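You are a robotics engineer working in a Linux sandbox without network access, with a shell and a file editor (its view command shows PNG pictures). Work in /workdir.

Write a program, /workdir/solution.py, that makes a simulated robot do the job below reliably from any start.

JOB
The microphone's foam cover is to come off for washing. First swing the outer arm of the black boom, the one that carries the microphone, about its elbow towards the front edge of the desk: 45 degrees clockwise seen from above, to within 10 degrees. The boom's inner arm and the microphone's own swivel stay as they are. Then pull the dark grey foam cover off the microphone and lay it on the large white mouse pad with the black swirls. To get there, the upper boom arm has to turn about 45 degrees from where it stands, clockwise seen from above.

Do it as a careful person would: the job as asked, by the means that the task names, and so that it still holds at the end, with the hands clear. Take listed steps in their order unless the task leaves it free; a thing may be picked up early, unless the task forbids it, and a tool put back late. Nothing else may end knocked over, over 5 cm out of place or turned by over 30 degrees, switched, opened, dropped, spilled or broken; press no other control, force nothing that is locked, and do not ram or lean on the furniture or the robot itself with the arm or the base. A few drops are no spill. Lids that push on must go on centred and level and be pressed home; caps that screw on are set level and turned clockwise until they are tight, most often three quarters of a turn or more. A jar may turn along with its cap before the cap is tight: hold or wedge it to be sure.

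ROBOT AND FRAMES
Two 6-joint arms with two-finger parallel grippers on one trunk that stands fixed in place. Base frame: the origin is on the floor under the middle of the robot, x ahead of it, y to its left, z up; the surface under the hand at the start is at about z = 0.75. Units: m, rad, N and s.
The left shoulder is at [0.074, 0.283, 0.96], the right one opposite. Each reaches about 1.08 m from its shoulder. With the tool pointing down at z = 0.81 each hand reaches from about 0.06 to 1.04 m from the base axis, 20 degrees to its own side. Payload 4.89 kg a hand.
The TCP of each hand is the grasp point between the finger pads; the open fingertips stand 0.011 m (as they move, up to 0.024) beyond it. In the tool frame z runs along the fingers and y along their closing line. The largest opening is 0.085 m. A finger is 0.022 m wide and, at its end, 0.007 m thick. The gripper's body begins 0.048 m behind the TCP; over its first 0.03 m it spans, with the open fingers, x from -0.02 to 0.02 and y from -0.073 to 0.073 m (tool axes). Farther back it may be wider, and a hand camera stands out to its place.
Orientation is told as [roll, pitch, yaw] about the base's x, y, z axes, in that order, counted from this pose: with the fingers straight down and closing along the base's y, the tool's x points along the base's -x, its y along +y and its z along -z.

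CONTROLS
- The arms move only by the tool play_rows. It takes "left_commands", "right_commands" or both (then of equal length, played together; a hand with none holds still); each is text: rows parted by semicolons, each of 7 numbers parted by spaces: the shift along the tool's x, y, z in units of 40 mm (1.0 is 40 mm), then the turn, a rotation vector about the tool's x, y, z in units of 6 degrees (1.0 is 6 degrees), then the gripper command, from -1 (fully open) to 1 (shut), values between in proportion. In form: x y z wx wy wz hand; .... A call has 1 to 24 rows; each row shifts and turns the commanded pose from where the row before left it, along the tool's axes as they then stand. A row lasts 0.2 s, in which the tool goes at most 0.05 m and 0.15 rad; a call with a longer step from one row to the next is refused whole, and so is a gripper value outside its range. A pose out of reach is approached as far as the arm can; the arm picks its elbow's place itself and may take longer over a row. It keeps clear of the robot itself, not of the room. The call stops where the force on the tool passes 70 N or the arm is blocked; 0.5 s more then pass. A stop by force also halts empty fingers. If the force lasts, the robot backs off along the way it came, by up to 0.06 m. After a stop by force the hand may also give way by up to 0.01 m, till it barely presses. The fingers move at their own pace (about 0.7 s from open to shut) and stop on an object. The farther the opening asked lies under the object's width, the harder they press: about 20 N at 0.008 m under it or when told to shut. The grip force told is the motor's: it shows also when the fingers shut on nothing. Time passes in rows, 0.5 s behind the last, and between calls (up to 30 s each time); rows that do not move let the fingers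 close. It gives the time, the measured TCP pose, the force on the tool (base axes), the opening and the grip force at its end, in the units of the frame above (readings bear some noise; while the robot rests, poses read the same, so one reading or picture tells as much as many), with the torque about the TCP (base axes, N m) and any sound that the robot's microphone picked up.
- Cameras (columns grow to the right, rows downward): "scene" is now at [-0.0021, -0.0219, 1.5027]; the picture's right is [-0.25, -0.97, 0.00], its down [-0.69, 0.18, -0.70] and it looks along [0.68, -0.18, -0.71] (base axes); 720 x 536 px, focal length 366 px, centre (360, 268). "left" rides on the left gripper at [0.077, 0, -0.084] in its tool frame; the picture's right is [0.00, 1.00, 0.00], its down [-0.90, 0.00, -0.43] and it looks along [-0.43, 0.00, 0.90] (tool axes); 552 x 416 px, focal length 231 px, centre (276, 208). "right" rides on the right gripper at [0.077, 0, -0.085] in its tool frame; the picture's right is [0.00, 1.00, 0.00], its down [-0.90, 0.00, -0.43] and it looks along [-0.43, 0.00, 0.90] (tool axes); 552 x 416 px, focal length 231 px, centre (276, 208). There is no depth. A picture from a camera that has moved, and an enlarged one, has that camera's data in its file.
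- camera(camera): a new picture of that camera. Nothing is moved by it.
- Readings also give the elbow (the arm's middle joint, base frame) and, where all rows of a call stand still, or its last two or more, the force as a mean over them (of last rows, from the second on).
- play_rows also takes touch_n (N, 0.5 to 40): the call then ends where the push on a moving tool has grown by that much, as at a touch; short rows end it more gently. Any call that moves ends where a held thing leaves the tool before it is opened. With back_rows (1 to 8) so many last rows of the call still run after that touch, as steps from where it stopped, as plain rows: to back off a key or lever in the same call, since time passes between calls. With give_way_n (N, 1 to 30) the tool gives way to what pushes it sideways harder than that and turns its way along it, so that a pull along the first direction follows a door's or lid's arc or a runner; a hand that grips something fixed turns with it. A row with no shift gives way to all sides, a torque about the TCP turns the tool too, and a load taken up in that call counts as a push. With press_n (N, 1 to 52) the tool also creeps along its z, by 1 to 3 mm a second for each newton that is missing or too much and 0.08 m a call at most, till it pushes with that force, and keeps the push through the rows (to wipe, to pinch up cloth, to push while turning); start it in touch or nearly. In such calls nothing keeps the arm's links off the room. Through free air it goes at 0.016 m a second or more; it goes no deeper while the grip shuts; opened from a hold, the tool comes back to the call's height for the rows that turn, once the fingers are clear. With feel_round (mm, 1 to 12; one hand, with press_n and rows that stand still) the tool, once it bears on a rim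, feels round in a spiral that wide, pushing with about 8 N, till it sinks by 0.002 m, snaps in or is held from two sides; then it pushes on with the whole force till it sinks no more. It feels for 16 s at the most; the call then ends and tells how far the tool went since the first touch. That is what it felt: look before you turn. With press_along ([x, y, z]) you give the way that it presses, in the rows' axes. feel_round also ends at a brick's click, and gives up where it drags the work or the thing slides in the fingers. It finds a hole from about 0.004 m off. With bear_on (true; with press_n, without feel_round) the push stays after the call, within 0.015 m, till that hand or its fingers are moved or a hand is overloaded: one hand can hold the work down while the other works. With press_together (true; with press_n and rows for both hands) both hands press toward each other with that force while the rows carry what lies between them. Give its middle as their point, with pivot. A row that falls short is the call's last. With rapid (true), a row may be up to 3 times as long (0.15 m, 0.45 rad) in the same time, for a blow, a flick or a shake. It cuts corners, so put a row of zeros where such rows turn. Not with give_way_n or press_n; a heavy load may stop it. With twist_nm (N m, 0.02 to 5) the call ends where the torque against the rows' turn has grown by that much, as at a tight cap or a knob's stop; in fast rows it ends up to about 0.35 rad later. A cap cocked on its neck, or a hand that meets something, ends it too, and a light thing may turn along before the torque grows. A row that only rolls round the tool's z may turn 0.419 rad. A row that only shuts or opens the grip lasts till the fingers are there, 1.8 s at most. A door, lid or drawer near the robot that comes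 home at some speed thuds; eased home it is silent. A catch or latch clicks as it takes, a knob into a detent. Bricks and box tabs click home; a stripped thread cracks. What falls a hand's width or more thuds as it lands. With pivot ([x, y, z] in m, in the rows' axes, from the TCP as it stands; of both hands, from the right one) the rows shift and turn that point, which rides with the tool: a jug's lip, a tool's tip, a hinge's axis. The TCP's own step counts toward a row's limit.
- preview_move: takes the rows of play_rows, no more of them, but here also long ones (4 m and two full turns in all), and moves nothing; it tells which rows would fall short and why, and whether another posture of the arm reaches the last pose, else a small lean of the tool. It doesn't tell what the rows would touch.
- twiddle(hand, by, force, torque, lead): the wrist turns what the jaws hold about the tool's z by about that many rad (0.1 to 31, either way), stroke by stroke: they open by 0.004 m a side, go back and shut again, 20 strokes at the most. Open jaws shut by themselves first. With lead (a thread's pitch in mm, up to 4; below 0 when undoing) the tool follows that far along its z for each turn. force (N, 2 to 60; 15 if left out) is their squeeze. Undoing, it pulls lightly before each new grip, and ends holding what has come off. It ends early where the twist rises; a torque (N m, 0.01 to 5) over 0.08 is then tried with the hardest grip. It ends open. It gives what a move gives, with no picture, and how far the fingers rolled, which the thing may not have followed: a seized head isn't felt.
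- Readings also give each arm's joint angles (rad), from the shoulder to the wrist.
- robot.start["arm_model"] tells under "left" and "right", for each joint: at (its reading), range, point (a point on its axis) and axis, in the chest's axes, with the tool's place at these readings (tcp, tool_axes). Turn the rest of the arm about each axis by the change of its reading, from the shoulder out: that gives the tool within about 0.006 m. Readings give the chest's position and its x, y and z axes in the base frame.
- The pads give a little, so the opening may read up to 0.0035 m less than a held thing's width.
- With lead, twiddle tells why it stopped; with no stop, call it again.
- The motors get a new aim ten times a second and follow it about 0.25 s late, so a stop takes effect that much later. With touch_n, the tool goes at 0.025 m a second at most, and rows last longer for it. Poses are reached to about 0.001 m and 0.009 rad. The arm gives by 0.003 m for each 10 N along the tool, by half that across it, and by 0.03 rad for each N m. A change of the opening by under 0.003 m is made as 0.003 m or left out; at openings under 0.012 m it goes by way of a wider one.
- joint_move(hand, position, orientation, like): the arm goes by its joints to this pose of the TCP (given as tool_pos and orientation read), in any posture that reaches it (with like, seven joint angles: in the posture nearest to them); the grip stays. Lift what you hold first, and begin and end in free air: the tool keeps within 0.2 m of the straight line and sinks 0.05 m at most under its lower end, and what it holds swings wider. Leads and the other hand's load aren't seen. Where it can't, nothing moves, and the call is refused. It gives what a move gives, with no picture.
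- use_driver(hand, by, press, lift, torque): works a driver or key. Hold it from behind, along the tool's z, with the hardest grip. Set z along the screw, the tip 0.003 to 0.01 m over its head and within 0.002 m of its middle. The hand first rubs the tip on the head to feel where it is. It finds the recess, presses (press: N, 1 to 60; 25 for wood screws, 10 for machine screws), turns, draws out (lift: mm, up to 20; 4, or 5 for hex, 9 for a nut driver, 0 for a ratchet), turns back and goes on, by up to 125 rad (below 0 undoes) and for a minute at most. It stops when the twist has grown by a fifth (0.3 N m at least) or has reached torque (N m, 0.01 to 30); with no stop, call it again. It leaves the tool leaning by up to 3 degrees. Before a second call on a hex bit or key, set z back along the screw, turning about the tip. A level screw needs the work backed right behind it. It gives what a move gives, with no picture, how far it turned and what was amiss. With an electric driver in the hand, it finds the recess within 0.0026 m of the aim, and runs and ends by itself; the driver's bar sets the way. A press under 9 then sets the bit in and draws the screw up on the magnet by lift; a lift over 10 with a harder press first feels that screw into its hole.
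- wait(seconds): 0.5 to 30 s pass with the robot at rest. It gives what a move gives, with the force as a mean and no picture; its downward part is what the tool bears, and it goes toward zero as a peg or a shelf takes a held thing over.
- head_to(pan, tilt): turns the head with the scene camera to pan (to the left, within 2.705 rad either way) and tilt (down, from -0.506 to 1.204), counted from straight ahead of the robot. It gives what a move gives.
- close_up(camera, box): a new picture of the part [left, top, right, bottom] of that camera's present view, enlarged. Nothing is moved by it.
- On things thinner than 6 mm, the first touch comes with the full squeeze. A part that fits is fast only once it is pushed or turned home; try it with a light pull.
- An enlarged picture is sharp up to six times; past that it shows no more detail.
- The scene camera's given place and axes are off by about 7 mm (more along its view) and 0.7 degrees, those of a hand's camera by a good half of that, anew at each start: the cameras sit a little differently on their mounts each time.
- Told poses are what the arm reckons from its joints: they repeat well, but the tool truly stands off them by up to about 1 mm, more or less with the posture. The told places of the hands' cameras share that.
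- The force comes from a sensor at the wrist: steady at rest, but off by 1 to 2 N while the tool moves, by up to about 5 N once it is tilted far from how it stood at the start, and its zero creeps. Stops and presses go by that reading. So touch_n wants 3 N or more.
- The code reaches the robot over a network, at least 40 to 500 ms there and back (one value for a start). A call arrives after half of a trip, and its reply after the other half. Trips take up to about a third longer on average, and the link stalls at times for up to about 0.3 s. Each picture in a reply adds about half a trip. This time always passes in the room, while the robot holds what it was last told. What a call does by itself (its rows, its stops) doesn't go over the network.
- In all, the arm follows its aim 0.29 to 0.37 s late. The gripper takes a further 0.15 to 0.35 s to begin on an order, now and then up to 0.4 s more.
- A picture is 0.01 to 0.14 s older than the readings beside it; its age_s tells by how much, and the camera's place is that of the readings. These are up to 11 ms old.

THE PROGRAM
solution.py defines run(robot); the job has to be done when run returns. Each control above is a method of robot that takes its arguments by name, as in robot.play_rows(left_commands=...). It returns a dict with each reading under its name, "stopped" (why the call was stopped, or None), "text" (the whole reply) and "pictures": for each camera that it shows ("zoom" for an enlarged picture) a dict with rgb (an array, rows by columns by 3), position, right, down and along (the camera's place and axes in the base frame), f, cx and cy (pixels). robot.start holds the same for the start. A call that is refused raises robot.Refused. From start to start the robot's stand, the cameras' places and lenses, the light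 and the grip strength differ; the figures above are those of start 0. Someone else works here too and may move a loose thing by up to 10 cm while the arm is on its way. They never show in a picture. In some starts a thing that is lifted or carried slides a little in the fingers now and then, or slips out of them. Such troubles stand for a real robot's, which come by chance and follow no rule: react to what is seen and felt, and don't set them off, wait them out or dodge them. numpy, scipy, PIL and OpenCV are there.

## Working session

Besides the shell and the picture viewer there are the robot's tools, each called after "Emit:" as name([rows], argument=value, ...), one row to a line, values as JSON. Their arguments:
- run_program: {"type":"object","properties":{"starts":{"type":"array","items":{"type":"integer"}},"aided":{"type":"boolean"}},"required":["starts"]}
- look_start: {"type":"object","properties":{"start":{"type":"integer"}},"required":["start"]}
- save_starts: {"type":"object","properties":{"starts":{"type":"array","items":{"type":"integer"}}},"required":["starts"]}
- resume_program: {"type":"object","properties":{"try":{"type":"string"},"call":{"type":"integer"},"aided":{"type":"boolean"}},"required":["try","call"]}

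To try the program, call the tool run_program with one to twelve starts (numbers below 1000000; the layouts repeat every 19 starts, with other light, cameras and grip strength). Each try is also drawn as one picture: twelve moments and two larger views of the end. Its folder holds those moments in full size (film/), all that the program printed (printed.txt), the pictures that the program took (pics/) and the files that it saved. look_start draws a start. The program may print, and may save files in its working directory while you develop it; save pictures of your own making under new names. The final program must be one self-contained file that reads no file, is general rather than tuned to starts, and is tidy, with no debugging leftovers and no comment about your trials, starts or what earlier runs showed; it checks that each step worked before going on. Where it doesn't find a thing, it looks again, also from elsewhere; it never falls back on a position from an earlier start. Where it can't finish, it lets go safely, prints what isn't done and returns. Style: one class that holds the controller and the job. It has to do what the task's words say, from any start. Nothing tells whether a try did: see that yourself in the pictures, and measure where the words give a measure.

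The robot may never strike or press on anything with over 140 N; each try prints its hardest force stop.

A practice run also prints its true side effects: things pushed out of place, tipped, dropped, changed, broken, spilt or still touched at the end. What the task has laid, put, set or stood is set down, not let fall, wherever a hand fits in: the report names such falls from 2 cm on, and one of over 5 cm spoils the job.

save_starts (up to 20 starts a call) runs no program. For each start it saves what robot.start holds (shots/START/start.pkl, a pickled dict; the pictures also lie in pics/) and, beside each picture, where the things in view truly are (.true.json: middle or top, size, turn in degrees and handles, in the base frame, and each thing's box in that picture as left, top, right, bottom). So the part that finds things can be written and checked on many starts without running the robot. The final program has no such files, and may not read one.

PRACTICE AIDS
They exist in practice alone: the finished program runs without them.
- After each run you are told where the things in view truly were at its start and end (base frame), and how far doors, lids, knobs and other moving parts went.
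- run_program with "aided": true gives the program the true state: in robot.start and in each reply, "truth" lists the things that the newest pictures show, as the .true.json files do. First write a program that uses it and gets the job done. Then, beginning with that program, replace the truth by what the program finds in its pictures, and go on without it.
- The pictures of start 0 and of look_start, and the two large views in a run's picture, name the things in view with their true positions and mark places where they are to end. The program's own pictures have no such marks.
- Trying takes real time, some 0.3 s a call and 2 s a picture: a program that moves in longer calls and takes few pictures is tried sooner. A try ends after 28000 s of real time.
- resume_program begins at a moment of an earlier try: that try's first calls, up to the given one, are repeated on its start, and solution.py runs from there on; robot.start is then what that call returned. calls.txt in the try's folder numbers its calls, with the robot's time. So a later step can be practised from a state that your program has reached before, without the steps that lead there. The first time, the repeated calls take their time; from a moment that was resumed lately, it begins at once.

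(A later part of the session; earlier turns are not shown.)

```bash
cd /workdir && cmp final.py solution.py && echo same && wc -l solution.py && python -c "import ast;ast.parse(open('solution.py').read());print('ok')" && ls runs | tail -15 && grep -n "open(\|truth\|imwrite\|\.save(" solution.py; for d in runs/018_* runs/019_*; do echo "== $d"; tail -4 $d/printed.txt; done
```

```text
same
975 solution.py
ok
015_start18
016_start17
017_start2
018_start12354
018_start1900
018_start4183
018_start57002
018_start7601
018_start95005
019_start152007
019_start23756
019_start380013
019_start38010
019_start570016
019_start950008
== runs/018_start12354
Done: the boom's outer arm is swung, and the foam cover lies on the mouse pad.
== runs/018_start1900
Done: the boom's outer arm is swung, and the foam cover lies on the mouse pad.
== runs/018_start4183
Done: the boom's outer arm is swung, and the foam cover lies on the mouse pad.
== runs/018_start57002
Done: the boom's outer arm is swung, and the foam cover lies on the mouse pad.
== runs/018_start7601
Done: the boom's outer arm is swung, and the foam cover lies on the mouse pad.
== runs/018_start95005
Done: the boom's outer arm is swung, and the foam cover lies on the mouse pad.
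== runs/019_start152007
Done: the boom's outer arm is swung, and the foam cover lies on the mouse pad.
== runs/019_start23756
Done: the boom's outer arm is swung, and the foam cover lies on the mouse pad.
== runs/019_start380013
Done: the boom's outer arm is swung, and the foam cover lies on the mouse pad.
== runs/019_start38010
Done: the boom's outer arm is swung, and the foam cover lies on the mouse pad.
== runs/019_start570016
Done: the boom's outer arm is swung, and the foam cover lies on the mouse pad.
== runs/019_start950008
Done: the boom's outer arm is swung, and the foam cover lies on the mouse pad.
```

View /workdir/runs/019_start950008/film.png

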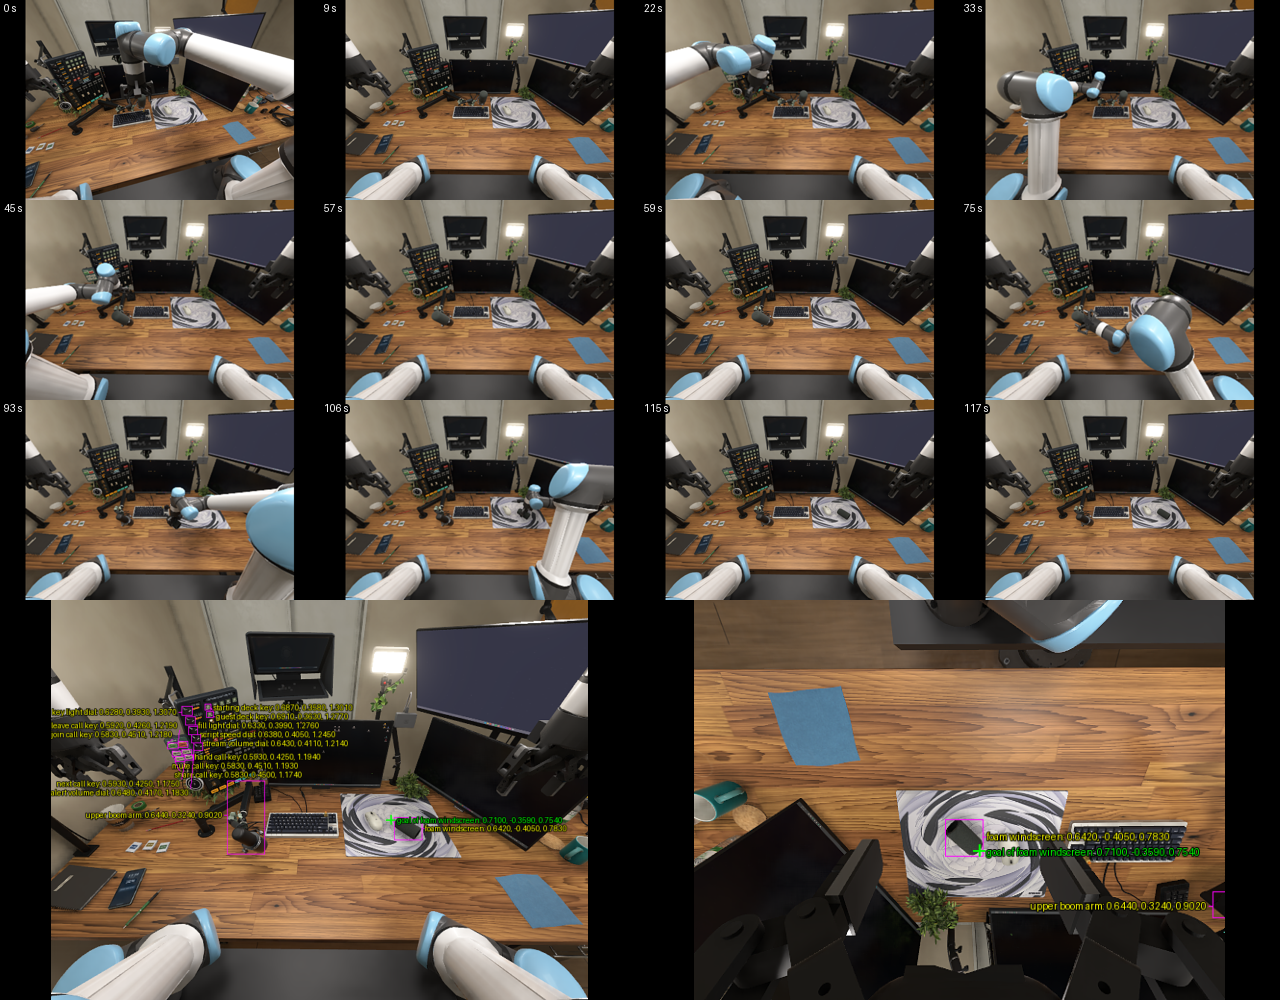

